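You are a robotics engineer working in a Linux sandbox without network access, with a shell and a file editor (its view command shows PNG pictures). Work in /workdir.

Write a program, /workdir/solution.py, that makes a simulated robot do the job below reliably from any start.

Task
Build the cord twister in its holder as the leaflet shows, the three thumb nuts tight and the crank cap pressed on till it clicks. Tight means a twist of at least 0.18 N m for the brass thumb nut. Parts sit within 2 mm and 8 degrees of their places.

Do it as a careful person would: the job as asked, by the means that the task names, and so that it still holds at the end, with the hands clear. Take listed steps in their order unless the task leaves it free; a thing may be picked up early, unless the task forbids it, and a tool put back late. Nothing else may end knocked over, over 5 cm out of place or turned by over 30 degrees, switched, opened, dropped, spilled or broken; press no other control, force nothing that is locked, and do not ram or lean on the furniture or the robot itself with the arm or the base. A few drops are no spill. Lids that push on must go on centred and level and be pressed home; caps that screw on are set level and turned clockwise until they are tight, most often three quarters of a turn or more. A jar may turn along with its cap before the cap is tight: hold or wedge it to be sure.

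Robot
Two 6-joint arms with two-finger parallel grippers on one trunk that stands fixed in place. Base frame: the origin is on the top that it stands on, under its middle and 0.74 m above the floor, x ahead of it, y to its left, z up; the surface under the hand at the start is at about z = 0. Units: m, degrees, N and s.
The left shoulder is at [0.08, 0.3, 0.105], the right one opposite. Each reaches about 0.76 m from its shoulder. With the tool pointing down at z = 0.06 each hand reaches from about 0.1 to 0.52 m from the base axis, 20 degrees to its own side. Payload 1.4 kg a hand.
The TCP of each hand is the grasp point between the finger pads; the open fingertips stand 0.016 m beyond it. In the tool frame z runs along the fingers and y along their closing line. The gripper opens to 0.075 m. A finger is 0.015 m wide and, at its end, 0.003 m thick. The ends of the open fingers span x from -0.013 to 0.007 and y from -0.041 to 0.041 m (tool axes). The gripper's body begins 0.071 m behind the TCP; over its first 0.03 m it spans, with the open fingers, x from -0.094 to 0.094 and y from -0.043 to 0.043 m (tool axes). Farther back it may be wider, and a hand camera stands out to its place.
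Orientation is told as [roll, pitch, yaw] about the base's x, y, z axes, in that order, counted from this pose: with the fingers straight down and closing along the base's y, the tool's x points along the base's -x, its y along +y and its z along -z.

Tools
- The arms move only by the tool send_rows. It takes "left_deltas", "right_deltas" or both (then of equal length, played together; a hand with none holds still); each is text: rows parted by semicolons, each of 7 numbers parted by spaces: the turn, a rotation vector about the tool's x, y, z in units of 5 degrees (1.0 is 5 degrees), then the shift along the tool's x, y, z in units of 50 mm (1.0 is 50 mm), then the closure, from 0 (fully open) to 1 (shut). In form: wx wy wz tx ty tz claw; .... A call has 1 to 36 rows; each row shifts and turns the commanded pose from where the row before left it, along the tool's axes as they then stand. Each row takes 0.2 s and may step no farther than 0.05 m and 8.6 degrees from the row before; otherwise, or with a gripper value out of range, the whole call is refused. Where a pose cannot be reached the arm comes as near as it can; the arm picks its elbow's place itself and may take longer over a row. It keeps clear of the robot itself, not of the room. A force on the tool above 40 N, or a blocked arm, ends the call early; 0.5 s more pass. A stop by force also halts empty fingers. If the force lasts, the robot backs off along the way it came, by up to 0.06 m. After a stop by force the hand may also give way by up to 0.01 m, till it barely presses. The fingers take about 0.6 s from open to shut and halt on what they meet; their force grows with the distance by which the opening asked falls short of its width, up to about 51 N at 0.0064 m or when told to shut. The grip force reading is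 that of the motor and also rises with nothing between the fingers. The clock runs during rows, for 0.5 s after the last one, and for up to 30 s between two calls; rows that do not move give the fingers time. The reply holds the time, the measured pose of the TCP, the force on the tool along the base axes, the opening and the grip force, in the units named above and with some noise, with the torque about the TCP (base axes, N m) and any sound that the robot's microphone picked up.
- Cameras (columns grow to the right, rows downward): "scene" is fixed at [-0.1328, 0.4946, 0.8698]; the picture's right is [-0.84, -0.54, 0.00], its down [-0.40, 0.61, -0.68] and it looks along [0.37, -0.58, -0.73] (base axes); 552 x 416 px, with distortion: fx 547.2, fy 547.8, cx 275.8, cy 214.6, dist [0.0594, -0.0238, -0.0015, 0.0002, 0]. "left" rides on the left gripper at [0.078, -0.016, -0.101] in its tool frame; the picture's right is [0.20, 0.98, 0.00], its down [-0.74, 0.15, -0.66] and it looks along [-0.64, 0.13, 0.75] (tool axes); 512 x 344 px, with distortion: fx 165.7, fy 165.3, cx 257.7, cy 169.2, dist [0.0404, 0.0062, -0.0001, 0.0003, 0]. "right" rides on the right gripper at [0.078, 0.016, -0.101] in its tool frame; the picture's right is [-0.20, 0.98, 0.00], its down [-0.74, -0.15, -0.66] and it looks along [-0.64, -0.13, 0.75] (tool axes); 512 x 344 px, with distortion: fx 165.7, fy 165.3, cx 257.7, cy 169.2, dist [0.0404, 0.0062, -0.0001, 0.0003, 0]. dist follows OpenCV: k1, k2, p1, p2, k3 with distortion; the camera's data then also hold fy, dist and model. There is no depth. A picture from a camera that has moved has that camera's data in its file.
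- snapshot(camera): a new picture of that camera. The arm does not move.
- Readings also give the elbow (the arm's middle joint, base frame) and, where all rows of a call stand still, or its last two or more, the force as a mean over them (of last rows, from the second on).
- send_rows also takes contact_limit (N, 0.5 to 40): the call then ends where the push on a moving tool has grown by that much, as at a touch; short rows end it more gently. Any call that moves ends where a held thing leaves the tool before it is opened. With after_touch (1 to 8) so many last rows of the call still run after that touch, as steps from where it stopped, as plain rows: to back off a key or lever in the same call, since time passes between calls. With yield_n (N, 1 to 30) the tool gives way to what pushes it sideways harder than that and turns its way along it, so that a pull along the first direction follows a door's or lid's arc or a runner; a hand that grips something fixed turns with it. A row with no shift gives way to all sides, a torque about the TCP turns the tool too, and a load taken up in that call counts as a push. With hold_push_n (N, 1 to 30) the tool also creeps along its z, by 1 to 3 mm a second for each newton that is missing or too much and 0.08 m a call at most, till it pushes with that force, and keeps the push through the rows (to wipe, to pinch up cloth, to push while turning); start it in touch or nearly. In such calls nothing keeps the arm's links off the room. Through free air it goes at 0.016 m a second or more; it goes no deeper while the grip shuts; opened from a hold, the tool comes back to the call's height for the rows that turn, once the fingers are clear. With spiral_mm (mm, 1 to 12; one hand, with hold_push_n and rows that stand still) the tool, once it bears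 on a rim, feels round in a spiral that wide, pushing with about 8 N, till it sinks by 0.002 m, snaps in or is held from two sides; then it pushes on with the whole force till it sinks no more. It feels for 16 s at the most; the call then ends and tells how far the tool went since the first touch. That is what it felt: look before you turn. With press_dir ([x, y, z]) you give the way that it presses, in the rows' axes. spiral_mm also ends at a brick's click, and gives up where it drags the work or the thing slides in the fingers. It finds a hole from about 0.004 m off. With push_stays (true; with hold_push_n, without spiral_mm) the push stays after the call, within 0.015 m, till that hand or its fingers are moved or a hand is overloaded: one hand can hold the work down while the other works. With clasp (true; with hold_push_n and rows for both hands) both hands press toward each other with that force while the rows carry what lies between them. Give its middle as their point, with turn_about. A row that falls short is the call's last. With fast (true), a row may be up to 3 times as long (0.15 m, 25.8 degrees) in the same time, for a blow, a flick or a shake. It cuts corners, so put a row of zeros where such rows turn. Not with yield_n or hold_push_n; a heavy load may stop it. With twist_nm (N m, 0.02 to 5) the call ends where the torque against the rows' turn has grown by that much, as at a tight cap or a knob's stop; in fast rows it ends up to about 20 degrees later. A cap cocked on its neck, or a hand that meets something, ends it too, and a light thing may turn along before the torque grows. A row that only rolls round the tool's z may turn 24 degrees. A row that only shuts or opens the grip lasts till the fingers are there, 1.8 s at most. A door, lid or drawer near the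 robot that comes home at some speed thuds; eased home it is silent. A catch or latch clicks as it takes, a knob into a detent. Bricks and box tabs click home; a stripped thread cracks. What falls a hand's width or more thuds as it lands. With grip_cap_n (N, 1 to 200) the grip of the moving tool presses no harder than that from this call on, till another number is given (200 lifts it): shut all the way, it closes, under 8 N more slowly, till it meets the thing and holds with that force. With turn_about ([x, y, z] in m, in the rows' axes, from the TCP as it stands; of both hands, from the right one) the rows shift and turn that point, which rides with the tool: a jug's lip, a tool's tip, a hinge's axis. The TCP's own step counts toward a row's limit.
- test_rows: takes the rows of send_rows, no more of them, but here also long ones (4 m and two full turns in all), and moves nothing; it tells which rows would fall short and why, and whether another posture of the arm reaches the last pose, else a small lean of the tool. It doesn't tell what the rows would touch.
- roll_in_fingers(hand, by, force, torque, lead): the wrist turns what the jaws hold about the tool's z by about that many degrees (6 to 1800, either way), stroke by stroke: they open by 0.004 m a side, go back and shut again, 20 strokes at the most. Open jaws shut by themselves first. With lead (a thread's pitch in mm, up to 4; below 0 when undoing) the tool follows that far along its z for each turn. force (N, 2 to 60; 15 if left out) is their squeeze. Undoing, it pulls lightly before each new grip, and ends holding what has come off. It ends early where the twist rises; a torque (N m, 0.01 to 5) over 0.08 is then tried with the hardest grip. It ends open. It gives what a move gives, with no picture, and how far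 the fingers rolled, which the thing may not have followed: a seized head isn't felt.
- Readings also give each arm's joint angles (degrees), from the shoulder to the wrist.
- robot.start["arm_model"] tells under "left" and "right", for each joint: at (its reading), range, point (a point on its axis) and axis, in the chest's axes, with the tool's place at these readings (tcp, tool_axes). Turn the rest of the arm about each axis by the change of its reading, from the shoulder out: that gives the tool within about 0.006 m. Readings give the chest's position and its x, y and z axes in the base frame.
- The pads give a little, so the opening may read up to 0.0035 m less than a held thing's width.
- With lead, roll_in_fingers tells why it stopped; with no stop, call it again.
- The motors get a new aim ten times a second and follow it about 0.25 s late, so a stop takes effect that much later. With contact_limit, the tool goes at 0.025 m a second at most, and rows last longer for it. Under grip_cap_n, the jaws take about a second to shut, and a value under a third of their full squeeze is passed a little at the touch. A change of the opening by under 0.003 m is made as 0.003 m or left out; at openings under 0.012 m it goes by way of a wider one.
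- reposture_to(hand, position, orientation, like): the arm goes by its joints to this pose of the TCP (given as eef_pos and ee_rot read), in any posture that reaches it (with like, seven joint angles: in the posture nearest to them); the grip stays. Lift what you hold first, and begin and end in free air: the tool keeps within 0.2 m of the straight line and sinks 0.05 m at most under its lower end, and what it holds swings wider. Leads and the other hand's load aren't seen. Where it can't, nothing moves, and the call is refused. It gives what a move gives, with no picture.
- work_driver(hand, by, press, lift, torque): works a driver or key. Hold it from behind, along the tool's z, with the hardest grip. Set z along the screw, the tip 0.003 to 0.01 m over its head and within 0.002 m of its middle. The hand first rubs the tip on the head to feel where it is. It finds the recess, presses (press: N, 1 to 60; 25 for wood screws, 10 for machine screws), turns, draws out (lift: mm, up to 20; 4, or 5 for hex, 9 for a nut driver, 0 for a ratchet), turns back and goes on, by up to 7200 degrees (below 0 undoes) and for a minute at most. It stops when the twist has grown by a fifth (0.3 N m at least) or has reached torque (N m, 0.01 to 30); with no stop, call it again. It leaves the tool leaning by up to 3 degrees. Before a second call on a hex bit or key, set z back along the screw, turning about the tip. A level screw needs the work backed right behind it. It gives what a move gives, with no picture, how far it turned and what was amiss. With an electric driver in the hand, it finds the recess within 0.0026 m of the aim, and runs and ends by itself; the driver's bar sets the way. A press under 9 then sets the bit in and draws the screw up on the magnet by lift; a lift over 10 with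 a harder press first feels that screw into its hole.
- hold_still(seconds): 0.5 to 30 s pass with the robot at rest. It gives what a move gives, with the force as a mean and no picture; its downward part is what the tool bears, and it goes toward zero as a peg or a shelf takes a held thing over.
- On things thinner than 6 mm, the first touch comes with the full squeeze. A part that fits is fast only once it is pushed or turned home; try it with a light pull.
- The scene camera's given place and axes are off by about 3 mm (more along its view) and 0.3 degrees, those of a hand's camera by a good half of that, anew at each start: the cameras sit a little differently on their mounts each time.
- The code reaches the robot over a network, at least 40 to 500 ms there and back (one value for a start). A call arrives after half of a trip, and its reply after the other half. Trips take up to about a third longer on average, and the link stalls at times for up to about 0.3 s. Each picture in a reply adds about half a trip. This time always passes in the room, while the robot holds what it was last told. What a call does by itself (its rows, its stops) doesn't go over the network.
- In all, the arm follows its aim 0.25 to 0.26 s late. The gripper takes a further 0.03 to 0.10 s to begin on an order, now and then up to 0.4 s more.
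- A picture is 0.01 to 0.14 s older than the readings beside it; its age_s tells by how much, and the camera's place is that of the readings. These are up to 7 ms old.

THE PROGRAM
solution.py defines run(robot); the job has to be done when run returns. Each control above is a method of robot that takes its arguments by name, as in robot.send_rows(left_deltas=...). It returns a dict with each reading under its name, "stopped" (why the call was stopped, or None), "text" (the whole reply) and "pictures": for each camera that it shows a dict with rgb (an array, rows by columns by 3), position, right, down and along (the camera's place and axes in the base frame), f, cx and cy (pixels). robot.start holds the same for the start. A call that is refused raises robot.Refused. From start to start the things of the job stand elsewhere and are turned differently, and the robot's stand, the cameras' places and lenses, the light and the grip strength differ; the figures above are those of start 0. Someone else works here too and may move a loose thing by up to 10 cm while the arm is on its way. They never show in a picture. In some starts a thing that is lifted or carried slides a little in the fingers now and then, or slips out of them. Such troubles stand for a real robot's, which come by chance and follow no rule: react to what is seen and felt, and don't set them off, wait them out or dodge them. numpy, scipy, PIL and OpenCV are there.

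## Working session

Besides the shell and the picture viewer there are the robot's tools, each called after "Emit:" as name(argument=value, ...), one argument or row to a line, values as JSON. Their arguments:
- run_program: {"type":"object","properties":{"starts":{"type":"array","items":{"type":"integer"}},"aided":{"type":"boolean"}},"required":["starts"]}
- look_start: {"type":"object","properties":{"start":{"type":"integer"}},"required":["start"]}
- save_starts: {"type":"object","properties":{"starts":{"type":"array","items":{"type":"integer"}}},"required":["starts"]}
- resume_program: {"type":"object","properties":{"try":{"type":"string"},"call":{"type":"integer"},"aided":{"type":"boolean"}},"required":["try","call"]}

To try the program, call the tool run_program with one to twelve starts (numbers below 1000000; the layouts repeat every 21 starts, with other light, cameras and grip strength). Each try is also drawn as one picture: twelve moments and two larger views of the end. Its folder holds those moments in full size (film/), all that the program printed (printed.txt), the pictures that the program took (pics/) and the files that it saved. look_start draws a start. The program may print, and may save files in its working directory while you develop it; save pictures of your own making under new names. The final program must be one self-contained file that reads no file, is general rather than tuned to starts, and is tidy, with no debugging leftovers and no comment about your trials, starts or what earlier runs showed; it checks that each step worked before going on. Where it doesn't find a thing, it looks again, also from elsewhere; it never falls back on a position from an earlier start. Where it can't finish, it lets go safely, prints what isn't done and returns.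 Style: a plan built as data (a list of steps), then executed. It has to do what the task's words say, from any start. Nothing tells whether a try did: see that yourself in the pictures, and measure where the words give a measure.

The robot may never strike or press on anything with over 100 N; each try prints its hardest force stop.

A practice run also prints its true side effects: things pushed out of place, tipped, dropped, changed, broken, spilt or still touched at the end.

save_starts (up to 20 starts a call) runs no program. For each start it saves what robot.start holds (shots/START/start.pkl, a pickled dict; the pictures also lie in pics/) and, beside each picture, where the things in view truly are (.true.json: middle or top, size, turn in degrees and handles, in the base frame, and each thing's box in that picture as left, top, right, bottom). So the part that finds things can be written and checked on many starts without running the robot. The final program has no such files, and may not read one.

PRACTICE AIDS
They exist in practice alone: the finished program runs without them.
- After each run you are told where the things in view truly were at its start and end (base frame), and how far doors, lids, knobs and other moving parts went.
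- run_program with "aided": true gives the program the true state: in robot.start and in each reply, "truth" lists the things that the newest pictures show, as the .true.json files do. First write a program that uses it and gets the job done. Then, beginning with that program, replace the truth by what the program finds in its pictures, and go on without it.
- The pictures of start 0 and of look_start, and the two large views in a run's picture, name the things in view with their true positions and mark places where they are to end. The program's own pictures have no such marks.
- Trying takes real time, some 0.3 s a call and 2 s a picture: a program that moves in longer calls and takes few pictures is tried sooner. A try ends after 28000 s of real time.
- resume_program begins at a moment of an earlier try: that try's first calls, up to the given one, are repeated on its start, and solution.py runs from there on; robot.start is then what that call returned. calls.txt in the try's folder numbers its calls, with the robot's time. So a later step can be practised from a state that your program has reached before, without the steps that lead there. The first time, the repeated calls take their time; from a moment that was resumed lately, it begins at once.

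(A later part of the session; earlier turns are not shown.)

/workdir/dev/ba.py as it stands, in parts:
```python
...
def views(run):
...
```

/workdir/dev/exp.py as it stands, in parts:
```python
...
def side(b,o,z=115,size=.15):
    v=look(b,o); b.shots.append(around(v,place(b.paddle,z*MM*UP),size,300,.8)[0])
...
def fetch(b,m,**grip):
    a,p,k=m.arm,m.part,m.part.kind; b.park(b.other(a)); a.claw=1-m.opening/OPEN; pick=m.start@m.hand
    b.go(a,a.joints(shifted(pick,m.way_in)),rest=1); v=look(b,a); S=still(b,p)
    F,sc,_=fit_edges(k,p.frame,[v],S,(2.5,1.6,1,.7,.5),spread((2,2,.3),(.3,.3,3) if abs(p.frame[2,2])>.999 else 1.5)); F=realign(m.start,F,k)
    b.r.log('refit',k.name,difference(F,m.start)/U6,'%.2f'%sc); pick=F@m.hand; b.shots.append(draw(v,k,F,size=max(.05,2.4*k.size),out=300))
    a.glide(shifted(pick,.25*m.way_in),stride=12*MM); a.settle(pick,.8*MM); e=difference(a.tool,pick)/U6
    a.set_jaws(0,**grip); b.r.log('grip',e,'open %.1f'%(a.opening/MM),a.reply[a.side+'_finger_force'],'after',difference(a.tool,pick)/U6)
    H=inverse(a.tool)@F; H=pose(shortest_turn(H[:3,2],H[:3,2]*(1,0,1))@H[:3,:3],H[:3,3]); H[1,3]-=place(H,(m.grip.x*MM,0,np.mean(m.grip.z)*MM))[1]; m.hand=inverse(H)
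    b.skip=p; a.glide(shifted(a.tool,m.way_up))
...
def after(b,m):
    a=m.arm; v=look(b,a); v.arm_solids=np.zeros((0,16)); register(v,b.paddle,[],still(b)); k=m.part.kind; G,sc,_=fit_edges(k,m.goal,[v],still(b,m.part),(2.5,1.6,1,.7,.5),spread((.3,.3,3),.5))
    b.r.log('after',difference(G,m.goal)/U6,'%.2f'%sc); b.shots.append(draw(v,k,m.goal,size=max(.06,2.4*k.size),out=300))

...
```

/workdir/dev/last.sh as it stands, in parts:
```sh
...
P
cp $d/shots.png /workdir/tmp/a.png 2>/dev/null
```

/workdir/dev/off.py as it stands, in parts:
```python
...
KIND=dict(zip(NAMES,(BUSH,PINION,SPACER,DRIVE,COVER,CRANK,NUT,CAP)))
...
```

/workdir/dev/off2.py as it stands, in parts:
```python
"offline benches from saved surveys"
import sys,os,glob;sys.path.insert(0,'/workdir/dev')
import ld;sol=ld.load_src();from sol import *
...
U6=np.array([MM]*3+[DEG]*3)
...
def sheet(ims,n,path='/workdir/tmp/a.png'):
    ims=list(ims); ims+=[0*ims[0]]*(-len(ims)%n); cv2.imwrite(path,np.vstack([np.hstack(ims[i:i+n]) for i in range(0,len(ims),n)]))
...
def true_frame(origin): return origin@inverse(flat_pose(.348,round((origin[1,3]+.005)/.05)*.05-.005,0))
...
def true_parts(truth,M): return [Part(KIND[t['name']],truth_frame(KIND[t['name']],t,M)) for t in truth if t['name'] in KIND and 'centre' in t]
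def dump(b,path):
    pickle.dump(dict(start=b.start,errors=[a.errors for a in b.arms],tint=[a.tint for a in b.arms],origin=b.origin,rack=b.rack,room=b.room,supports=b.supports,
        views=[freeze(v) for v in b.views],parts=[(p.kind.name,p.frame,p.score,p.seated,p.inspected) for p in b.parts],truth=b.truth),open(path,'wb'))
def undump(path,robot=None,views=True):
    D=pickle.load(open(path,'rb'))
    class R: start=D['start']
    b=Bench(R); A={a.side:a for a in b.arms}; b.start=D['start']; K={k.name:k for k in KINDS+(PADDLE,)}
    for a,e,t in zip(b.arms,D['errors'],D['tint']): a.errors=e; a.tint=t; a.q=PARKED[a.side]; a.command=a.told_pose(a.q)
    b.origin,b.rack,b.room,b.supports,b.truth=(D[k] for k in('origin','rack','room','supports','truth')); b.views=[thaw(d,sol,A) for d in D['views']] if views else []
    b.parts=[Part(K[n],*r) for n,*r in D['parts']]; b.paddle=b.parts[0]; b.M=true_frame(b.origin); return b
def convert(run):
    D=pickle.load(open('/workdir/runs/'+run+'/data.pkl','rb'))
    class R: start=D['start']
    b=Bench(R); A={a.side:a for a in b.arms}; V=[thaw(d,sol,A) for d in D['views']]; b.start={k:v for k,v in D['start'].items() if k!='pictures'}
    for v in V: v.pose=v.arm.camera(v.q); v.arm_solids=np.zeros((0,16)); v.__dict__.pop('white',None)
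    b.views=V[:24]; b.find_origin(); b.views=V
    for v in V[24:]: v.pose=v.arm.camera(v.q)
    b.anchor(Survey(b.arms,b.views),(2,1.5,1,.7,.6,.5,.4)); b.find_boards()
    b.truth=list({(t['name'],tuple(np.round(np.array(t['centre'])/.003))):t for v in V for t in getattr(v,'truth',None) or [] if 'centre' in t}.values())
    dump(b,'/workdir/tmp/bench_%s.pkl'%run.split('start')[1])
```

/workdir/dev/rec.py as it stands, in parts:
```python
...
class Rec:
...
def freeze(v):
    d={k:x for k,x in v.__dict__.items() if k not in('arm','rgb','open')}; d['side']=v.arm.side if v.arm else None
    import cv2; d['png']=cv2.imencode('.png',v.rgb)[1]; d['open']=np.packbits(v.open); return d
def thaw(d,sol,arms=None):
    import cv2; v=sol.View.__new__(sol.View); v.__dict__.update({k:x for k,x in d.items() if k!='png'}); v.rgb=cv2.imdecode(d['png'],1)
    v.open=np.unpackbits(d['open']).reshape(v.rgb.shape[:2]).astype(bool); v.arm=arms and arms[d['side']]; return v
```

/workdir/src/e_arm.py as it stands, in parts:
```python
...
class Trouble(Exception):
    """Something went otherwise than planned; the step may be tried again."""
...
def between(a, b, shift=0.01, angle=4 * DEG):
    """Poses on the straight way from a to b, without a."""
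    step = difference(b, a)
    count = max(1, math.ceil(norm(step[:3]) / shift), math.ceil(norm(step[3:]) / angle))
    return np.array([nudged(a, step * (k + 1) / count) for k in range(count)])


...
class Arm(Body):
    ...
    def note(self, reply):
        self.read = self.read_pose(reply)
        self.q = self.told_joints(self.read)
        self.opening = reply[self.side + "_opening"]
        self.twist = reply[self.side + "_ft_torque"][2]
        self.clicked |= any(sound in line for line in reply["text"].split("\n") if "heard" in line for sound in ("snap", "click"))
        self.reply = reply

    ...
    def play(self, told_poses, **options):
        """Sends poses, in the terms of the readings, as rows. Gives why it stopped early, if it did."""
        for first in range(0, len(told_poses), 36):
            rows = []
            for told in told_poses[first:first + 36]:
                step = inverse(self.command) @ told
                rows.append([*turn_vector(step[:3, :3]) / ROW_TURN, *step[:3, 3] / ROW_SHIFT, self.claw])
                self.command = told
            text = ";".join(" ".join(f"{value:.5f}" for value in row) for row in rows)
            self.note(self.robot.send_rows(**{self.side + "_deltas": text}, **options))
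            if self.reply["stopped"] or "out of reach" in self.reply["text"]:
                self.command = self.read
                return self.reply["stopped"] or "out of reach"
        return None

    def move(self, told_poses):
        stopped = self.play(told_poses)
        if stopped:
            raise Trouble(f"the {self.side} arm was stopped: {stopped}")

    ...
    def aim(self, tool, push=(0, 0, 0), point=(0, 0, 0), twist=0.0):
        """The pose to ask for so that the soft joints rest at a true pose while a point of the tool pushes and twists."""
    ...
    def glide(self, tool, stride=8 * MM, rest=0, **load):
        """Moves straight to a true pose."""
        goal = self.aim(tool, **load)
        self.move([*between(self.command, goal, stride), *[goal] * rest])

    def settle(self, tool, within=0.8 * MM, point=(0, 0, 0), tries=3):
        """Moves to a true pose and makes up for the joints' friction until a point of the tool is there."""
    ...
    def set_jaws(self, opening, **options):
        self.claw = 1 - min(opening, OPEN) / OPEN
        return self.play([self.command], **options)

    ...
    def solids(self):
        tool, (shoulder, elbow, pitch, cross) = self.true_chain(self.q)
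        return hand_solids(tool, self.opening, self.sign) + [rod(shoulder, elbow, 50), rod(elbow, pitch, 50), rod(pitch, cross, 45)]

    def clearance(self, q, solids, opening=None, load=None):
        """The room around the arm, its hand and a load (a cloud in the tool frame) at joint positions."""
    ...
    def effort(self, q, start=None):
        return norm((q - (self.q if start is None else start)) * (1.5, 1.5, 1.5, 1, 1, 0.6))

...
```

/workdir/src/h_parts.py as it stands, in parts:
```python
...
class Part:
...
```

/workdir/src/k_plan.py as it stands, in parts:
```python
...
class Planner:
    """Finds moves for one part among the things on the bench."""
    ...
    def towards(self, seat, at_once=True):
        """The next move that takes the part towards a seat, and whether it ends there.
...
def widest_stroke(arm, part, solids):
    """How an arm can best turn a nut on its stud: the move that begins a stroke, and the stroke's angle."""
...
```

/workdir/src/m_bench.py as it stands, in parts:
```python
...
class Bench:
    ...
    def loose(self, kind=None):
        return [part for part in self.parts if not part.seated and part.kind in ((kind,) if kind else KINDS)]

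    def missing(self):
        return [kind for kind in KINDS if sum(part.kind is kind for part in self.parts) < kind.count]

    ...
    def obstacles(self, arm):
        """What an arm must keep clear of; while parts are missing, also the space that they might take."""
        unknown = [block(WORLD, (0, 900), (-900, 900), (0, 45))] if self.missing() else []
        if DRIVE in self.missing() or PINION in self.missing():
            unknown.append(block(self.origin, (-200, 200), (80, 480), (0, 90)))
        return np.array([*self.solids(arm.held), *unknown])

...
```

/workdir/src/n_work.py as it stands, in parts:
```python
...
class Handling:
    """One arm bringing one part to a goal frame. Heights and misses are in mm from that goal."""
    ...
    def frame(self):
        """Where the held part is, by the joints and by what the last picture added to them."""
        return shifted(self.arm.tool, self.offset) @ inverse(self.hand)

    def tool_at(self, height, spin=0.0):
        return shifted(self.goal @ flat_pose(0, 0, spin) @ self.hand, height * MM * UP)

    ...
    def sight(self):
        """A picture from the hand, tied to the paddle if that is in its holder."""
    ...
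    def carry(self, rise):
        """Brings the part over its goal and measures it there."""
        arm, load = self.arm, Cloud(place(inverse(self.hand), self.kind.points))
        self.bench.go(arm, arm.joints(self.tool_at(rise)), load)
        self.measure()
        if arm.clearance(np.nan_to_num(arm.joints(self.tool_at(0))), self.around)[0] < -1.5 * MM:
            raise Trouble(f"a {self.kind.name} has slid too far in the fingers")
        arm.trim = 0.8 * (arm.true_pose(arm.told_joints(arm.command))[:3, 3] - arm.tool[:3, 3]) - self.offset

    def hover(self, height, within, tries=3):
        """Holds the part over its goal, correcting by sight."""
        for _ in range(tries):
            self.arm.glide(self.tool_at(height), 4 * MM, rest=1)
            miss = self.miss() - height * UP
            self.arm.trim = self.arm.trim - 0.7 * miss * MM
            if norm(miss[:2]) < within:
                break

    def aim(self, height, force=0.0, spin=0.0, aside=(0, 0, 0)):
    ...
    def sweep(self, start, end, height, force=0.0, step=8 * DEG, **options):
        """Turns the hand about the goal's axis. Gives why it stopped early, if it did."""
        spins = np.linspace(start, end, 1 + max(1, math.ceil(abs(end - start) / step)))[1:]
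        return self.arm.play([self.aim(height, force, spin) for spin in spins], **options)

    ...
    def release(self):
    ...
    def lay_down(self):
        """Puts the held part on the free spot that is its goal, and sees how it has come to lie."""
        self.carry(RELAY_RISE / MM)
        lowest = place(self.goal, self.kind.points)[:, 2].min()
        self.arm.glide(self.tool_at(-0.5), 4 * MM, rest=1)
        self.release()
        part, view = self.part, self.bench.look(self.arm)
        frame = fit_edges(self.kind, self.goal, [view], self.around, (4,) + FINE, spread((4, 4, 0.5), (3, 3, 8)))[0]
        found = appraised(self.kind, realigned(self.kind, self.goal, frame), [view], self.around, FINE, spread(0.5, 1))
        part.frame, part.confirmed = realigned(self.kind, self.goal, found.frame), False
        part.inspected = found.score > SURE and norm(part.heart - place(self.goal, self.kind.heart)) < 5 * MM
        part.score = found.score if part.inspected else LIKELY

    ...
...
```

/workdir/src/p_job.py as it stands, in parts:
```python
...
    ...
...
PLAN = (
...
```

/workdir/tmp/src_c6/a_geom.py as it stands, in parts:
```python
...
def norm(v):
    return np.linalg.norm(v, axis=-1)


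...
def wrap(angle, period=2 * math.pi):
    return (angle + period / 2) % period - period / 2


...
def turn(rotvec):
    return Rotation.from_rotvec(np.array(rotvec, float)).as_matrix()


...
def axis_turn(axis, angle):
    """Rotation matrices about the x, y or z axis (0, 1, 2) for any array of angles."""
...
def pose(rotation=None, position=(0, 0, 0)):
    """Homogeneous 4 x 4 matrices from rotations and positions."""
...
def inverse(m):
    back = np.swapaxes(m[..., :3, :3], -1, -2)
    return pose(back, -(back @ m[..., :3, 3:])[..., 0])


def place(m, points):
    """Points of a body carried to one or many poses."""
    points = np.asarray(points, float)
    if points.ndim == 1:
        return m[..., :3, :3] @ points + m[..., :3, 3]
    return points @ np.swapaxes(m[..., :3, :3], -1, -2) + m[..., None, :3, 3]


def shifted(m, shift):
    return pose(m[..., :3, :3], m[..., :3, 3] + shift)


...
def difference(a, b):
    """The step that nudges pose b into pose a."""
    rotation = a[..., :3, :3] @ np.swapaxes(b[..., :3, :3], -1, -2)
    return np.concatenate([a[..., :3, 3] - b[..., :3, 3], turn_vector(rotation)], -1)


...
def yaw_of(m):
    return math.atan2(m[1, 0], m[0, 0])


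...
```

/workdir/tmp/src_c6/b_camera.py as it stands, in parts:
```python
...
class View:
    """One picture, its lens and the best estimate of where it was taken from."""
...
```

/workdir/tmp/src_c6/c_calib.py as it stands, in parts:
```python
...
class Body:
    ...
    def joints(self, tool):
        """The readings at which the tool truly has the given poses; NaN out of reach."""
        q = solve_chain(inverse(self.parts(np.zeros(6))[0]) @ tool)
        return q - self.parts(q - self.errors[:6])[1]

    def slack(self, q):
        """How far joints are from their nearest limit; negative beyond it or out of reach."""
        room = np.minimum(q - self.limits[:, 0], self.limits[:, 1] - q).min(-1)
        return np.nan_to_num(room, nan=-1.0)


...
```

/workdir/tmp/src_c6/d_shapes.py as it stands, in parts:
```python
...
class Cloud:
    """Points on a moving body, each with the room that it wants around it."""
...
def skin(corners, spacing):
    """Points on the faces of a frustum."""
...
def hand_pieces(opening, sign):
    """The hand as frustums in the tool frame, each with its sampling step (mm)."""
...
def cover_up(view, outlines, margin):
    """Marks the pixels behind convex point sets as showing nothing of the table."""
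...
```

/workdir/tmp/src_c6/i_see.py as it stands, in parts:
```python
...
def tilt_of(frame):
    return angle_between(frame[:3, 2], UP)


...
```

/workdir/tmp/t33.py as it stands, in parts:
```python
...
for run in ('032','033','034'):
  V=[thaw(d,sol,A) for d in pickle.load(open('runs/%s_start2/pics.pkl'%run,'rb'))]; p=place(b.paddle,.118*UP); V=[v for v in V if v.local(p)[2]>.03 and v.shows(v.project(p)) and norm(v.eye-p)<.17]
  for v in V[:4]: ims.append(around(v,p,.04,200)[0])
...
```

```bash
            arm.held, part.frame = None, self.goal if norm(self.miss(False)[:2]) < 10 else at_rest(self.kind, self.frame, self.around)
            arm.glide(shifted(arm.tool, 10 * MM * UP))
        elif self.retreat is not None:
            bench.failed_grasps.append(self.move.start @ self.move.hand)
            arm.set_jaws(max(self.move.opening, arm.opening + LET_GO))
            retreat, self.retreat = self.retreat, None
            arm.glide(retreat)
        if not part.seated:
            part.score, part.inspected, part.confirmed = LIKELY, False, False

    # how each kind of part is brought home

    def slip_in(self, seat):
        self.feel_in(seat.mouth)
        self.lower(force=seat.force)

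    def steer_down(self, seat):
        self.hover(seat.mouth + 6, 0.8)
        self.lower(force=seat.force, step=3.5, steer=0.4)

    def mesh_in(self, seat):
        """Turns the drive gear's teeth to the gaps of the pinions', and tries round about that until it sinks."""
        view, goal = self.sight(), self.goal
        wanted = 7.5 * DEG - self.bench.pinion_phase / 2 + yaw_of(self.bench.origin)
        spin = wrap(wanted - yaw_of(goal) - tooth_phase(DRIVE, self.frame, [view], self.around)[0], 15 * DEG)
        for offset in (0, -2, 2, -4, 4, -1, 1, -6, 6):
            self.goal = goal @ flat_pose(0, 0, spin + offset * DEG)
            self.hover(seat.mouth + 5, 0.7, 4)
            self.press(seat.mouth - 1, 1.5)
            if self.miss()[2] < seat.mouth - 2:
                return self.lower(force=seat.force)
        raise Stuck("the drive gear did not mesh")

    def turn_in(self, seat):
        """Sets the crank on the shaft and turns it to and fro until it drops on the square."""
        arm = self.arm
        self.feel_in(seat.mouth)
        self.lower(11, 2)

        def cost(end):
            tools = np.array([self.tool_at(6, spin) for spin in np.linspace(0, end, 8)])
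            return (awkwardness(arm, tools) + tightness(arm.clearance(np.nan_to_num(arm.joints(tools)), self.around) + MM)).max()

        end = min((seat.sweep * DEG, -seat.sweep * DEG), key=cost)
        if cost(end) == np.inf:
            raise Trouble("there is no room to turn the crank")
        height, spin = self.miss(False)[2], 0.0
        for stage in np.abs((np.arange(1, 31) + 5) % 10 - 5):
            if self.miss(False)[2] < 7:
                break
            self.sweep(spin, end * stage / 5, height, 3, 3 * DEG)
            spin = end * stage / 5
        self.sweep(spin, 0, self.miss(False)[2], 1, 4 * DEG)
        self.lower(force=seat.force)

    def click_on(self, seat):
        self.arm.clicked = False
        self.feel_in(seat.mouth, 20, 0.6)
        self.lower(1.5, 3)
        for force in (6, 9, 13, 17, 21):
            self.press(0, force)
            if self.arm.clicked:
                return self.press(0, force + 2)
        raise Stuck("the cap did not click")

    def screw_down(self, stroke):
        """Runs a nut down its stud with a light grip, stroke by stroke, and tightens it with a firm one."""
        arm, frees, start = self.arm, [0.06], 0.0
        self.reach()
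        self.sight()
        self.retreat, arm.trim = self.tool_at(20), -self.offset
        for count in range(round(30 * math.pi / stroke)):
            arm.settle(shifted(self.tool_at(0, start), -self.offset - arm.trim))
            arm.set_jaws(0, grip_cap_n=14)
            if not 20 * MM < arm.opening < 30 * MM:
                raise Trouble("the fingers missed a thumb nut")
            stopped = self.sweep(start, -stroke, 0, 1.0, twist_nm=0.11)
            spin = wrap(yaw_of(self.frame) - yaw_of(self.goal) + stroke / 2) - stroke / 2
            if stopped or arm.twist > np.median(frees) + 0.1 or count * stroke > 14 * math.pi:
                if self.tighten(spin, stroke, np.median(frees)):
                    return self.release()
                spin = wrap(yaw_of(self.frame) - yaw_of(self.goal) + stroke / 2) - stroke / 2
            else:
                frees.append(arm.twist)
            arm.move([self.aim(0, 0, spin)])
            arm.set_jaws(NUT_OPENING)
            start = spin + 30 * DEG * round(-spin / (30 * DEG) - 0.3)
            self.sweep(spin, start, 0)
        raise Trouble("a thumb nut did not get tight")

    def tighten(self, spin, stroke, free):
        """Turns a nut on with a grip that slips before the thread would strip. Tells whether it got tight."""
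        self.arm.set_jaws(0, grip_cap_n=42)
        twists = [0.0]
        for angle in np.arange(spin - 4 * DEG, max(-stroke - 2 * DEG, spin - 70 * DEG), -4 * DEG):
            self.arm.move([self.aim(0, 0, angle)] * 2)
            twists.append(self.arm.twist - free)
            if min(twists[-2:]) > 0.26:
                return True
        return False
E
cat > src/p_job.py <<'E'


# ---------------------------------------------------------------- the job

@dataclass(frozen=True)
class Seat:
    """Where a part belongs (mm, in the holder's frame), how far over that it first meets its mate, and how it gets home."""

    kind: Kind
    at: tuple
    z: float
    mouth: float
    method: callable
    force: float = 2
    yaws: tuple = tuple(range(0, 360, 15))
    headroom: float = 10
    sweep: float = 0

    @property
    def rise(self):
        return self.mouth + self.headroom

    def frames(self, origin):
        return origin @ pose(axis_turn(2, np.radians(self.yaws)), np.array([*self.at, self.z]) * MM)

    def has(self, part, origin):
        frames = self.frames(origin)
        if part.kind is self.kind and part.kind.either_way_up:
            part.frame = realigned(part.kind, frames[0], part.frame)
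        steps = np.abs(difference(part.frame, frames))
        upright = tilt_of(part.frame) < 8 * DEG if part.kind.round else steps[:, 3:].max(1).min() < (2 if part.kind is PADDLE else 8) * DEG
        return part.kind is self.kind and steps[0, :3].max() < 2.5 * MM and upright


class Job(Bench):
    """The steps of the job. Each one checks its result, and may be begun again after a trouble."""

    def __init__(self, robot):
        super().__init__(robot)
        self.handling, self.lifted, self.pinion_phase = None, None, 0.0

    def begin(self, move):
        self.handling = Handling(self, move)
        return self.handling

    def recover(self):
        if self.handling:
            self.handling.abandon()
        self.handling = None

    def find_parts(self):
        self.search(self.views)
        self.seek(KINDS)

    def make_sure(self, kinds):
        """Looks closely at the loose parts that were seen poorly or lie oddly, and seeks those that are gone."""
        for _ in range(4):
            for part in self.loose():
                odd = np.abs(tilt_of(part.frame) / DEG - np.array(part.kind.rests)).min() > 6
                if part.kind in kinds and part in self.parts and not part.inspected and (odd or part.score < SURE or part.kind is CAP):
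                    self.inspect(part)
            if not set(kinds) & set(self.missing()):
                break
            self.seek(kinds)
            if set(kinds) & set(self.missing()):
                break

    def near_holder(self):
        return [part for part in self.loose() if norm((part.heart - self.origin[:3, 3])[:2]) < 0.12 + part.kind.size]

    def grasp_cost(self, part, solids):
        move = Planner(self, part, solids).pick_up()
        return move.cost / 2 if move else 20

    def lift_paddle(self):
        """Takes the paddle aside if a part is trapped under it, or may be hidden there."""
        def trapped(part):
            bare = np.array(sum((other.solids for other in self.loose() if other is not part), self.room + self.supports))
            cost = self.grasp_cost(part, None)
            return cost > 6 and self.grasp_cost(part, bare) < cost - 3

        if not self.lifted:
            if not (self.missing() or any(map(trapped, self.near_holder()))):
                return
            planner = Planner(self, self.paddle)
            for holds in planner.takes:
                holds.costs += 2 * (holds.arm.side == "right")
            move = best_move(self.paddle, planner.takes, planner.holds(self.origin[None], PADDLE_SEAT.rise * MM))
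            if not move:
                raise Trouble("the paddle cannot be lifted")
            self.begin(replace(move, way_up=PADDLE_SEAT.rise * MM * UP)).take()
            self.lifted, self.handling = self.handling, None
        self.lifted.hold_aside()
        views = []
        for elevations in ((60, 88), (40, 70), (40, 70)):
            views += self.look_at(place(self.origin, 20 * MM * UP), 0.13, elevations, views)
        self.search(views)
        for part in self.near_holder():
            if part in self.parts:
                part.frame = identify(part.kind.lead.colour, part.heart, views, self.solids(part)).frame

    def clear_holder(self):
        """Moves away the parts that could hardly be taken from beside the finished twister."""
        twister = [*PADDLE.solids(self.origin), post(self.origin, 66, (DECK, 106)), post(self.origin, 8, (DECK, 135))]
        for _ in range(12):
            self.make_sure({part.kind for part in self.near_holder()})
            costs = {part: (self.grasp_cost(part, None), self.grasp_cost(part, np.r_[self.solids(part), twister])) for part in self.near_holder()}
            hemmed = [part for part, (now, later) in costs.items() if later > max(4, now + 1.5)]
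            if not hemmed:
                break
            part = min(hemmed, key=lambda part: costs[part][0])
            self.relay(Planner(self, part).towards(next(seat for seat in SEATS if seat.kind is part.kind), False)[0])

    def replace_paddle(self):
        if self.lifted:
            self.handling, self.lifted = self.lifted, None
            self.bring_home(PADDLE_SEAT)
        elif not self.paddle.seated:
            self.fit(PADDLE_SEAT)

    def relay(self, move):
        if not move:
            raise Trouble("a part cannot be taken where it lies")
        self.begin(move).take()
        self.handling.lay_down()
        self.handling = None

    def fit(self, seat):
        """Brings a loose part of the right kind into a seat, by way of the table if it has to be turned over."""
        for _ in range(6):
            self.make_sure([seat.kind])
            parts = self.loose(seat.kind)
            if not parts:
                raise Unfinished(f"a {seat.kind.name} was not found")
            for part in parts:
                if seat.has(part, self.origin):
                    part.frame, part.seated = min(seat.frames(self.origin), key=lambda frame: norm(difference(frame, part.frame))), True
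                    return
            plans = (Planner(self, part).towards(seat) for part in sorted(parts, key=lambda part: -part.score))
            move, direct = next((plan for plan in plans if plan[0]), (None, False))
            if move and direct:
                self.begin(move).take()
                return self.bring_home(seat)
            self.relay(move)
        raise Trouble(f"no good hold was found for a {seat.kind.name}")

    def bring_home(self, seat):
        handling = self.handling
        for tries_left in (2, 1, 0):
            try:
                handling.carry(seat.rise)
                seat.method(handling, seat)
                break
            except Stuck:
                if not tries_left:
                    raise
                handling.withdraw(seat.rise)
        handling.release()
        handling.confirm()
        self.handling = None

    def align_pinions(self):
        """Turns the pinions till their teeth stand alike, so that the drive gear can mesh with all three."""
        pinions = [part for part in self.parts if part.kind is PINION]
        for _ in range(6):
            views = self.look_at(place(self.origin, 77 * MM * UP), 0.12, (78, 90))
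            for view in views:
                register(view, self.origin, [], self.solids())
            if not views:
                continue
            phases = np.array([tooth_phase(PINION, pose(self.origin[:3, :3], part.frame[:3, 3]), views, self.solids(part))[0] for part in pinions])
            middle = min(phases, key=lambda phase: np.abs(wrap(phases - phase, 30 * DEG)).sum())
            offsets = wrap(phases - middle, 30 * DEG)
            if np.ptp(offsets) < 7 * DEG:
                self.pinion_phase = middle + (offsets.max() + offsets.min()) / 2
                return
            worst = np.abs(offsets).argmax()
            self.spin(pinions[worst], np.delete(offsets, worst).mean() - offsets[worst])
        raise Trouble("the pinions' teeth could not be aligned")

    def spin(self, part, angle):
        planner = Planner(self, part)
        for holds in planner.takes:
            holds.costs[holds.grips != part.kind.grips[1]] = np.inf
        move = planner.pick_up()
        if not move:
            raise Trouble(f"a {part.kind.name} cannot be turned")
        handling = self.begin(move)
        handling.grasp()
        first = handling.frame
        for _ in range(2):
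            angle_left = angle - difference(handling.frame, first)[5]
            handling.arm.move([turned_about(handling.arm.command, place(handling.arm.command @ inverse(handling.hand), (0, 0, 0)), share * angle_left * UP)
                               for share in (0.25, 0.5, 0.75, 1, 1)])
        handling.release()
        self.handling = None

    def fit_drive(self, seat):
        self.align_pinions()
        self.fit(seat)

    def tighten(self, seat):
        part = next(part for part in self.parts if part.kind is NUT and part.seated and seat.has(replace(part, frame=shifted(part.frame, (seat.z * MM - part.frame[2, 3]) * UP)), self.origin))
        part.frame = seat.frames(self.origin)[0]
        move, stroke = max((widest_stroke(arm, part, self.solids(part)) for arm in self.arms), key=lambda choice: choice[1])
        if stroke < 60 * DEG:
            raise Unfinished("there is no room to turn a thumb nut")
        self.begin(move).screw_down(stroke)
        self.handling.confirm()
        self.handling = None

    def stand_clear(self):
        for arm in self.arms:
            self.park(arm)


@dataclass(frozen=True)
class Step:
    name: str
    action: callable
    seat: Seat = None


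PADDLE_SEAT = Seat(PADDLE, (0, 0), 0, 7, Handling.slip_in, yaws=(0,), headroom=18)
BUSH_SEATS = [Seat(BUSH, tuple(at), 51, 8, Handling.slip_in, force=8) for at in BUSH_HOLES]
PINION_SEATS = [Seat(PINION, tuple(at), 31.5, 36, Handling.slip_in, yaws=tuple(range(0, 360, 30))) for at in BUSH_HOLES]
DRIVE_SEAT = Seat(DRIVE, (0, 0), 51, 9, Handling.mesh_in, force=3, headroom=23)
SPACER_SEATS = [Seat(SPACER, tuple(at), DECK, 47, Handling.slip_in) for at in STUDS]
COVER_SEAT = Seat(COVER, (0, 0), 87, 44, Handling.steer_down, force=3, yaws=(0, 120, 240), headroom=12)
NUT_STARTS = [Seat(NUT, tuple(at), 97.5, 8.5, Handling.slip_in) for at in STUDS]
NUT_SEATS = [replace(seat, z=92) for seat in NUT_STARTS]
CRANK_SEAT = Seat(CRANK, (0, 0), 110, 21, Handling.turn_in, force=4, yaws=(-90,), headroom=12, sweep=100)
CAP_SEAT = Seat(CAP, (0, 0), 122, 9, Handling.click_on)
SEATS = (*BUSH_SEATS, *PINION_SEATS, DRIVE_SEAT, *SPACER_SEATS, COVER_SEAT, *NUT_STARTS, CRANK_SEAT, CAP_SEAT)

PLAN = (
    Step("survey the table", Job.survey),
    Step("find the parts", Job.find_parts),
    Step("lift the paddle off parts under it", Job.lift_paddle),
    Step("clear the holder", Job.clear_holder),
    Step("paddle in its holder", Job.replace_paddle),
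    *(Step(f"bush {k + 1}", Job.fit, seat) for k, seat in enumerate(BUSH_SEATS)),
    *(Step(f"pinion {k + 1}", Job.fit, seat) for k, seat in enumerate(PINION_SEATS)),
    Step("drive gear", Job.fit_drive, DRIVE_SEAT),
    *(Step(f"spacer {k + 1}", Job.fit, seat) for k, seat in enumerate(SPACER_SEATS)),
    Step("cover", Job.fit, COVER_SEAT),
    *(Step(f"thumb nut {k + 1} on its stud", Job.fit, seat) for k, seat in enumerate(NUT_STARTS)),
    *(Step(f"thumb nut {k + 1} tight", Job.tighten, seat) for k, seat in enumerate(NUT_SEATS)),
    Step("crank", Job.fit, CRANK_SEAT),
    Step("crank cap", Job.fit, CAP_SEAT),
    Step("hands clear", Job.stand_clear),
)
TRIES = 8


def carry_out(job, step):
    for _ in range(TRIES):
        try:
            job.recover()
            return step.action(job, step.seat) if step.seat else step.action(job)
        except Trouble as trouble:
            print(f"{step.name}: {trouble}")
    raise Unfinished("it went wrong too often")


def run(robot):
    job = Job(robot)
    for done, step in enumerate(PLAN):
        try:
            carry_out(job, step)
        except (Unfinished, robot.Refused) as reason:
            print(f"Stopped at '{step.name}': {reason}. Not done: " + ", ".join(left.name for left in PLAN[done:]) + ".")
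            return
    print("The cord twister is built.")
E
```

```text
(no output)
```

```bash
cd /workdir; python - <<'E'
p='src/n_work.py'; s=open(p).read()
s=s.replace('''    def hover(self, height, within, tries=3):
        """Holds the part over its goal, correcting by sight."""
        for _ in range(tries):
            self.arm.glide(self.tool_at(height), 4 * MM, rest=1)
            miss = self.miss() - height * UP
            self.arm.trim = self.arm.trim - 0.7 * miss * MM
            if norm(miss[:2]) < within:
                break
''','''    def hold_aside(self):
        """Holds the part level and high on the arm's own side."""
        arm, draw = self.arm, self.bench.random.uniform
        frames = pose(axis_turn(2, draw(-2, 2, 600)), arm.foot + draw((0.1, -0.35, 0.03), (0.4, 0.35, 0.15), (600, 3)))
        q = arm.joints(frames[arm.sign * (self.goal[1, 3] - frames[:, 1, 3]) > 0.34] @ self.hand)
        q = q[arm.slack(q) > 8 * DEG]
        q = q[arm.clearance(q, self.bench.obstacles(arm), load=self.load) > 25 * MM]
        if not len(q):
            raise Trouble(f"there is no room to hold the {self.kind.name}")
        self.bench.go(arm, q[arm.effort(q).argmin()], self.load)
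        self.part.frame = self.frame

    def hover(self, height, within, tries=3, spin=0.0, look=True):
        """Holds the part over its goal, and makes up for the joints' sag and friction."""
        for _ in range(tries):
            self.arm.glide(self.tool_at(height, spin), 4 * MM, rest=1)
            miss = self.miss(look) - height * UP
            self.arm.trim = self.arm.trim - 0.7 * miss * MM
            if norm(miss[:2]) < within and abs(miss[2]) < 2:
                break
''')
s=s.replace('''        arm, load = self.arm, Cloud(place(inverse(self.hand), self.kind.points))
        self.bench.go(arm, arm.joints(self.tool_at(rise)), load)
''','''        arm = self.arm
        self.bench.go(arm, arm.joints(self.tool_at(rise)), self.load)
''')
s=s.replace('''    def tool_at(self''','''    @property
    def load(self):
        return Cloud(place(inverse(self.hand), self.kind.points))

    @property
    def spin(self):
        return difference(self.frame, self.goal)[5]

    def tool_at(self''')
s=s.replace("        lowest = place(self.goal, self.kind.points)[:, 2].min()\n","")
s=s.replace("            arm.settle(shifted(self.tool_at(0, start), -self.offset - arm.trim))\n","            self.hover(0, 1.5, 2, start, False)\n")
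s=s.replace("            spin = wrap(yaw_of(self.frame) - yaw_of(self.goal) + stroke / 2) - stroke / 2\n            if stopped","            if stopped")
s=s.replace("""                if self.tighten(spin, stroke, np.median(frees)):
                    return self.release()
                spin = wrap(yaw_of(self.frame) - yaw_of(self.goal) + stroke / 2) - stroke / 2
            else:
                frees.append(arm.twist)
            arm.move([self.aim(0, 0, spin)])
            arm.set_jaws(NUT_OPENING)
            start = spin + 30 * DEG * round(-spin / (30 * DEG) - 0.3)
""","""                if self.tighten(stroke, np.median(frees)):
                    return self.release()
            else:
                frees.append(arm.twist)
            spin = self.spin
            arm.move([self.aim(0, 0, spin)])
            arm.set_jaws(NUT_OPENING)
            start = spin + 30 * DEG * round(-spin / (30 * DEG) - 0.3)
""")
s=s.replace("def tighten(self, spin, stroke, free):","def tighten(self, stroke, free):").replace("        twists = [0.0]\n","        twists, spin = [0.0], self.spin\n")
s=s.replace('''        return difference(self.frame, self.goal)[5]
''','''        """How far the hand is turned from the goal; clockwise it may be over half a turn."""
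        return wrap(yaw_of(self.frame) - yaw_of(self.goal) + 2) - 2
''')
open(p,'w').write(s)

p='src/p_job.py'; s=open(p).read()
i=s.index("        first = handling.frame"); j=s.index("        handling.release()\n        self.handling = None\n\n    def fit_drive")
s=s[:i]+'''        first = handling.spin
        handling.sweep(0, angle, 0, step=3 * DEG)
        handling.sweep(angle, 2 * angle + first - handling.spin, 0)
'''+s[j:]
i=s.index("        part = next(part for part in self.parts if part.kind is NUT"); j=s.index("        move, stroke = max(")
s=s[:i]+'''        frame = seat.frames(self.origin)[0]
        part = min((part for part in self.parts if part.kind is NUT), key=lambda part: norm(part.heart - frame[:3, 3]))
        part.frame = frame
'''+s[j:]
open(p,'w').write(s)

p='src/e_arm.py'; s=open(p).read()
i=s.index("        for first in range(0, len(told_poses), 36):"); j=s.index("            rows = []")
s=s[:i]+'''        told_poses = [told for ends in zip([self.command, *told_poses], told_poses) for told in between(*ends, 0.048, 8.4 * DEG)]
        for first in range(0, len(told_poses), 36):
'''+s[j:]
open(p,'w').write(s)
E
cat > dev/full.py <<'E'
"dev harness: runs the plan with logs and saved states"
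import sys;sys.path.insert(0,'/workdir/dev')
from off2 import *
import io,functools
np.set_printoptions(precision=1,suppress=True,linewidth=250)
KN={k.name:k for k in KINDS+(PADDLE,RACK,TRAY)}
class P(pickle.Pickler):
    def persistent_id(s,o):
        if isinstance(o,Kind): return o.name
        if isinstance(o,Rec): return 'robot'
def save(o,path): P(open(path,'wb')).dump(o)
def restore(path,r=None):
    class U(pickle.Unpickler):
        def persistent_load(s,n): return r if n=='robot' else KN[n]
    return U(open(path,'rb')).load()
def slim(j,path,**more):
    V=j.views; j.views=[]; save(dict(job=j,**more),path); j.views=V
sn=lambda k:k.name.split()[-1] if k is not PINION and k is not DRIVE else k.name.split()[0]
ln=lambda T:np.degrees(np.arccos(-T[2,2]))
G={}
def loc(p): return np.rint(place(inverse(G['job'].origin),p)/MM).astype(int)
def nearest_truth(kind,F):
    j,r=G['job'],G['r']; M=true_frame(j.origin); c=place(F,(kind.points.min(0)+kind.points.max(0))/2)
    T=[t for t in r.truth or [] if KIND.get(t['name'],PADDLE if 'paddle' in t['name'] and 'holder' not in t['name'] else None) is kind and 'centre' in t]
    if not T: return ''
    t=min(T,key=lambda t:norm(place(M,t['centre'])-c)); return 'T%s t%s'%((c-place(M,t['centre']))/MM,t.get('tilt'))
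def desc(p): return '%s%s t%d s%.2f'%(sn(p.kind),loc(p.heart),tilt_of(p.frame)/DEG,p.score)
def hook(cls,name,after=None,before=None):
    f=getattr(cls,name)
    @functools.wraps(f)
    def g(s,*a,**k):
        x=before(s,*a,**k) if before else None; t=time.process_time(); o=f(s,*a,**k)
        if after: after(s,o,x,time.process_time()-t,*a,**k)
        return o
    setattr(cls,name,g)
def install(r):
    log=r.log; G['r']=r; G['pics']=[]
    hook(Bench,'look',lambda s,v,x,t,a:(setattr(v,'call',r.n),setattr(v,'truth',r.truth),G['pics'].append({k:y for k,y in v.__dict__.items() if k not in('rgb','arm','open')}|dict(side=a.side,opening=a.opening,held=a.held and a.held.kind.name)),G.__setitem__('view',v)))
    hook(Bench,'inspect',lambda s,o,x,t,p,*a:log('inspect',x,'->',o and desc(o),o and nearest_truth(o.kind,o.frame),'%.0fs'%t),lambda s,p,*a:desc(p))
    hook(Bench,'search',lambda s,o,x,t,V:log('search',len(V),'%.0fs'%t,'new',[desc(p) for p in s.loose() if p not in x],'missing',[sn(k) for k in s.missing()]),lambda s,V:list(s.parts))
    def mv(m): return m and '%s %s c%.1f g%s o%d %s leans %d %d to %s t%d'%(desc(m.part),m.arm.side,m.cost,m.grip.width,m.opening/MM,np.rint(inverse(m.hand)[:3,3]/MM),ln(m.start@m.hand),ln(m.goal@m.hand),loc(m.goal[:3,3]),tilt_of(m.goal)/DEG)
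    hook(Planner,'towards',lambda s,o,x,t,*a:log('PLAN',mv(o[0]) or 'NONE '+desc(s.part),'direct' if o[1] else 'relay','%.0fs'%t))
    hook(Job,'grasp_cost',lambda s,o,x,t,p,S:log('cost',desc(p),S is not None,'%.1f'%o))
    co=sol.colour_overlap
    def co2(*a): G['overlap']=o=co(*a); return o
    sol.colour_overlap=co2
    hook(Handling,'grasp',lambda s,o,x,t:log('grasp ov%.2f open%.1f f%.0f'%(G['overlap'][0],s.arm.opening/MM,s.arm.reply[s.arm.side+'_finger_force']),difference(s.frame,s.move.start)[:3]/MM))
    def meas(s,o,x,t):
        log('measure',rot6(s.arm.tool).T@difference(s.frame,shifted(s.arm.tool,s.offset)@inverse(x))/U6,'sd',np.sqrt(np.diag(s.doubt)),'off',s.offset/MM,nearest_truth(s.kind,s.frame),'%.0fs'%t); G['shots'].append(label(draw(o,s.kind,s.frame,size=max(.05,2.4*s.kind.size),out=200),r.n))
    hook(Handling,'measure',meas,lambda s:s.hand)
    hook(Handling,'miss',lambda s,o,x,t,look=True:look and log('  miss',o,nearest_truth(s.kind,s.frame)))
    hook(Handling,'stir',lambda s,o,x,t,*a:log('  stir',np.array(a),s.miss(False)))
    hook(Handling,'sweep',lambda s,o,x,t,a,b,*c,**k:(b<a or s.kind is not NUT) and log('  sweep %d %d'%(a/DEG,b/DEG),o,'%.1f'%(s.spin/DEG),s.miss(False),'tw',s.arm.twist,'op%.1f'%(s.arm.opening/MM)))
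    hook(Handling,'tighten',lambda s,o,x,t,st,fr:log('  tighten',o,'free%.2f'%fr,'%.0f'%(s.spin/DEG),[c[3].get(s.arm.side+'_ft_torque',[0]*3)[2] for c in r.calls[x:]]),lambda s,*a:len(r.calls))
    def conf(s):
        try: f0(s)
        finally: log('confirm ov%.2f'%G['overlap'][0],nearest_truth(s.kind,s.goal)); G['shots'].append(label(draw(G['view'],s.kind,s.goal,size=max(.05,2.4*s.kind.size),out=200),r.n))
    f0=Handling.confirm; Handling.confirm=conf
    hook(Handling,'lay_down',lambda s,o,x,t:log('laid',desc(s.part),s.part.inspected,nearest_truth(s.kind,s.part.frame)))
    hook(Job,'bring_home',None,lambda s,seat:(slim(s,'h%d.pkl'%r.n,step=G['step'],call=r.n),log('HOME h%d'%r.n)))
    tp=sol.tooth_phase
    def tp2(k,*a): o=tp(k,*a); log('  phase',sn(k),'%.1f %.2f'%(o[0]/DEG,o[1])); return o
    sol.tooth_phase=tp2
    oe=sol.open_end
    def oe2(*a): o=oe(*a); log('  open_end %.2f'%o); return o
    sol.open_end=oe2
    sol.print=lambda *a:(log('TROUBLE',*a))
    G['shots']=[]
def label(im,n): cv2.putText(im,str(n),(2,14),0,.5,(255,0,255),1); return im
def rot6(T): return np.kron(np.eye(2),T[:3,:3])
def pic(run,call,job=None):
    "a View of a run's picture"
    d=[d for d in pickle.load(open(run+'/pics.pkl','rb')) if d['call']==call][0]; v=View.__new__(View); v.__dict__.update(d)
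    v.rgb=np.ascontiguousarray(cv2.imread(glob.glob(run+'/pics/*%03d_%s.png'%(call,d['side']))[0])[...,::-1]); v.open=np.ones(v.rgb.shape[:2],bool)
    job=job or restore(run+'/last.pkl')['job']; v.arm=[a for a in job.arms if a.side==d['side']][0]; p=v.pose; v.pose=v.arm.mount
    cover_up(v,[skin(c,10) for c,_ in hand_pieces(d['opening'],v.arm.sign)[:-2]],4); v.pose=p; return v
def runner(state=None,upto=99,first=None,extra=None):
    def run(robot):
        r=Rec(robot); install(r); k0=0; home=False
        if state:
            D=restore('/workdir/runs/'+state,r); job=D['job']; k0=D['step']; r.n=D['call']; home=os.path.basename(state)[0]=='h'
            if k0==1: job.views=[thaw(d,sol,{a.side:a for a in job.arms}) for d in pickle.load(open('/workdir/runs/'+os.path.dirname(state)+'/views.pkl','rb'))]
        else: job=Job(r)
        G['job']=job; ok=False
        try:
            if first: first(job,r)
            for k,step in list(enumerate(PLAN))[k0:upto]:
                G['step']=k
                if home:
                    home=False
                    try: job.bring_home(step.seat or PADDLE_SEAT); continue
                    except Trouble as e: r.log('TROUBLE',e)
                r.log('STEP s%d'%k,step.name,'cpu%d'%time.process_time()); slim(job,'s%d.pkl'%k,step=k,call=r.n)
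                if k==1: pickle.dump([freeze(v) for v in job.views],open('views.pkl','wb'))
                carry_out(job,step)
            ok=True
            if extra: extra(job,r)
        except Exception as e: r.log('FAILED',traceback.format_exc()[-700:] if not isinstance(e,Unfinished) else e)
        slim(job,'last.pkl',step=G.get('step',0)+ok,call=r.n); pickle.dump(G['pics'],open('pics.pkl','wb')); pickle.dump(r.calls,open('calls.pkl','wb'))
        if G['shots']: sheet(G['shots'],8,'shots.png')
        r.log('END',ok,'cpu%d'%time.process_time()); print('ok' if ok else 'FAILED at %s'%PLAN[G.get('step',0)].name)
    return run
E
cat > solution.py <<'E'
import sys;sys.path.insert(0,'/workdir/dev')
from full import *
run=runner()
E
cat > tmp/t54.py <<'E'
import sys;sys.path.insert(0,'dev')
from full import *
for n in sys.argv[1:]:
    b=undump('tmp/bench_%s.pkl'%n,views=False); b.__class__=Job; G['job']=b; b.parts+=true_parts(b.truth,b.M); o=[]
    for seat in SEATS:
        for p in b.loose(seat.kind):
            t=time.process_time(); m,d=Planner(b,p).towards(seat)
            o.append('%s:%s%s(%d)'%(sn(p.kind)[:3],'%.1f'%m.cost if m else 'NONE'+desc(p),'' if d else 'r',time.process_time()-t))
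            if m: break
        p.frame=seat.frames(b.origin)[0]; p.seated=True
        if seat.kind is COVER:
            for s in NUT_SEATS: o.append(str([int(widest_stroke(a,Part(NUT,s.frames(b.origin)[0]),b.solids())[1]/DEG+.5) for a in b.arms]))
    print(n,*o,flush=True)
E
export OMP_NUM_THREADS=1 OPENBLAS_NUM_THREADS=1; (python tmp/t54.py 2 3 9 10 > tmp/o1.txt 2>&1 & python tmp/t54.py 11 12 13 14 > tmp/o2.txt 2>&1; wait); cat tmp/o1.txt tmp/o2.txt
```

```text
2 bus:1.6(1) bus:0.8(1) bus:0.8(1) pin:0.4r(2) pin:-0.2r(1) pin:0.4(0) dri:0.0(0) spa:0.3(0) spa:-0.1(0) spa:-0.1(0) cov:0.9(0) [120, 120] [210, 0] [210, 150] nut:-0.4(0) nut:0.1(0) nut:0.8(1) cra:0.4(0) cap:0.3(0)
3 bus:0.8(0) bus:1.1(1) bus:1.1r(9) pin:-0.5r(4) pin:2.7(0) pin:1.5(0) dri:0.1(1) spa:-0.0r(17) spa:-0.1(0) spa:-0.1(0) cov:-0.5(0) [240, 0] [210, 0] [240, 0] nut:-0.5(0) nut:-0.5(0) nut:0.2(0) cra:9.0r(3) cap:0.0(0)
9 bus:0.9(0) bus:0.9(1) bus:0.8(1) pin:0.5r(4) pin:0.8(0) pin:5.4r(3) dri:0.1(0) spa:0.2(0) spa:-0.0(0) spa:-0.1(0) cov:0.9(0) [90, 120] [150, 0] [180, 120] nut:-0.2(0) nut:0.6(0) nut:0.0(0) cra:0.6(0) cap:0.7r(9)
10 bus:0.8(1) bus:1.1(1) bus:1.4(1) pin:-0.5r(4) pin:1.0r(3) pin:1.3(0) dri:1.1(0) spa:-0.1(0) spa:-0.1(0) spa:-0.1(0) cov:-0.5(0) [210, 0] [210, 0] [240, 0] nut:4.1(12) nut:1.6r(6) nut:0.0(1) cra:0.1(0) cap:-0.2r(8)
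11 bus:0.8(1) bus:2.9(1) bus:1.2(1) pin:-0.3r(3) pin:2.2(0) pin:2.0(0) dri:0.2(0) spa:0.1(0) spa:-0.2(0) spa:NONEspacer[-36   1  24] t0 s1.00(42) cov:0.8(0) [120, 120] [210, 0] [210, 150] nut:NONEnut[-17  46  18] t0 s1.00(16) nut:-0.3(0) nut:NONEnut[-17  46  18] t0 s1.00(18) nut:NONEnut[-190 -233    8] t0 s1.00(7) nut:NONEnut[-17  46  18] t0 s1.00(18) cra:4.1(2) cap:0.2(0)
12 bus:0.8(0) bus:0.9(1) bus:3.2(2) pin:NONEpinion[ 55 241  18] t90 s1.00(2) pin:1.7(0) pin:NONEpinion[ 55 241  18] t90 s1.00(3) pin:2.4r(3) pin:NONEpinion[ 55 241  18] t90 s1.00(3) dri:0.4(0) spa:-0.0(0) spa:3.0(0) spa:-0.1(0) cov:-0.2(0) [150, 0] [210, 0] [210, 0] nut:-0.4(0) nut:4.6(7) nut:NONEnut[ 10 -40  18] t0 s1.00(16) cra:0.6r(2) cap:0.1(0)
13 bus:1.0(0) bus:0.9(1) bus:0.8(1) pin:-0.2r(2) pin:1.7r(3) pin:-0.4r(3) dri:0.1(0) spa:1.8(0) spa:0.0(0) spa:NONEspacer[-84  30  24] t0 s1.00(26) cov:-0.1(0) [150, 0] [210, 0] [240, 0] nut:4.4(6) nut:3.8(4) nut:1.6(0) cra:0.2(0) cap:0.2(0)
14 bus:3.0(0) bus:1.0(0) bus:0.9(1) pin:-0.4r(2) pin:-0.4r(2) pin:2.5(0) dri:0.2(0) spa:-0.0(0) spa:0.1(0) spa:-0.0(0) cov:0.7(0) [120, 90] [210, 0] [210, 90] nut:0.0(0) nut:1.5(0) nut:-0.4(0) cra:0.3(0) cap:0.6(0)
```

Emit:
run_program(
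  starts=[35],
  aided=true,
)

```text
start 35: the program ran to its end; ended at 781 s after 415 calls; force stops 0; side effects: none; picture: runs/039_start35/film.png
truly, at the start (base frame, m): brass bush middle [0.216, 0.278, 0.008], turned 81.0 degrees; pinion spindle middle [0.217, 0.132, 0.016], turned -124.0 degrees; spacer middle [0.325, -0.256, 0.022], turned -144.0 degrees; pinion spindle middle [0.112, -0.1, 0.014], turned 96.0 degrees; spacer middle [0.499, -0.055, 0.014], turned -20.0 degrees; brass bush middle [0.16, 0.071, 0.008], turned 148.0 degrees; pinion spindle middle [0.323, 0.241, 0.014], turned -20.0 degrees; spacer middle [0.455, -0.072, 0.014], turned 82.0 degrees; drive gear middle [0.424, 0.172, 0.044], turned -95.0 degrees; gear cover middle [0.399, -0.35, 0.016], turned 95.0 degrees; twister crank middle [0.214, 0.001, 0.028], turned -121.0 degrees; brass thumb nut middle [0.213, -0.163, 0.007], turned 25.0 degrees; brass thumb nut middle [0.133, -0.17, 0.007], turned -18.0 degrees; brass thumb nut middle [0.481, -0.134, 0.007], turned 22.0 degrees; crank cap middle [0.5, -0.012, 0.007], turned 128.0 degrees; braiding die middle [0.424, 0.326, 0.02], turned -90.0 degrees
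truly, at the end (base frame, m): pinion spindle middle [0.329, -0.024, 0.059], turned 37.0 degrees; spacer middle [0.325, -0.256, 0.022], turned -144.0 degrees; pinion spindle middle [0.384, -0.055, 0.059], turned -19.0 degrees; spacer middle [0.499, -0.055, 0.014], turned -20.0 degrees; pinion spindle middle [0.329, -0.087, 0.059], turned -173.0 degrees; spacer middle [0.455, -0.072, 0.014], turned 82.0 degrees; drive gear middle [0.348, -0.056, 0.091], turned 33.0 degrees; gear cover middle [0.399, -0.35, 0.016], turned 95.0 degrees; twister crank middle [0.214, 0.001, 0.028], turned -121.0 degrees; brass thumb nut middle [0.213, -0.163, 0.007], turned 25.0 degrees; brass thumb nut middle [0.133, -0.17, 0.007], turned -18.0 degrees; brass thumb nut middle [0.481, -0.134, 0.007], turned 22.0 degrees; crank cap middle [0.5, -0.012, 0.007], turned 128.0 degrees; twister paddle middle [0.317, -0.055, 0.078], turned -90.0 degrees; spindle board middle [0.36, 0.139, 0.022], turned -90.0 degrees; cover board middle [0.37, -0.25, 0.01], turned -90.0 degrees
truly, parts that move: flat box lid flap turns from 90 (shut) to 0 (open) degrees: 0 at the start, 0 to 0 on the way, 0 at the end; flat box left lid wing turns from 90 (shut) to 0 (open) degrees: 0 at the start, 0 to 0 on the way, 0 at the end
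FAILED at drive gear
```

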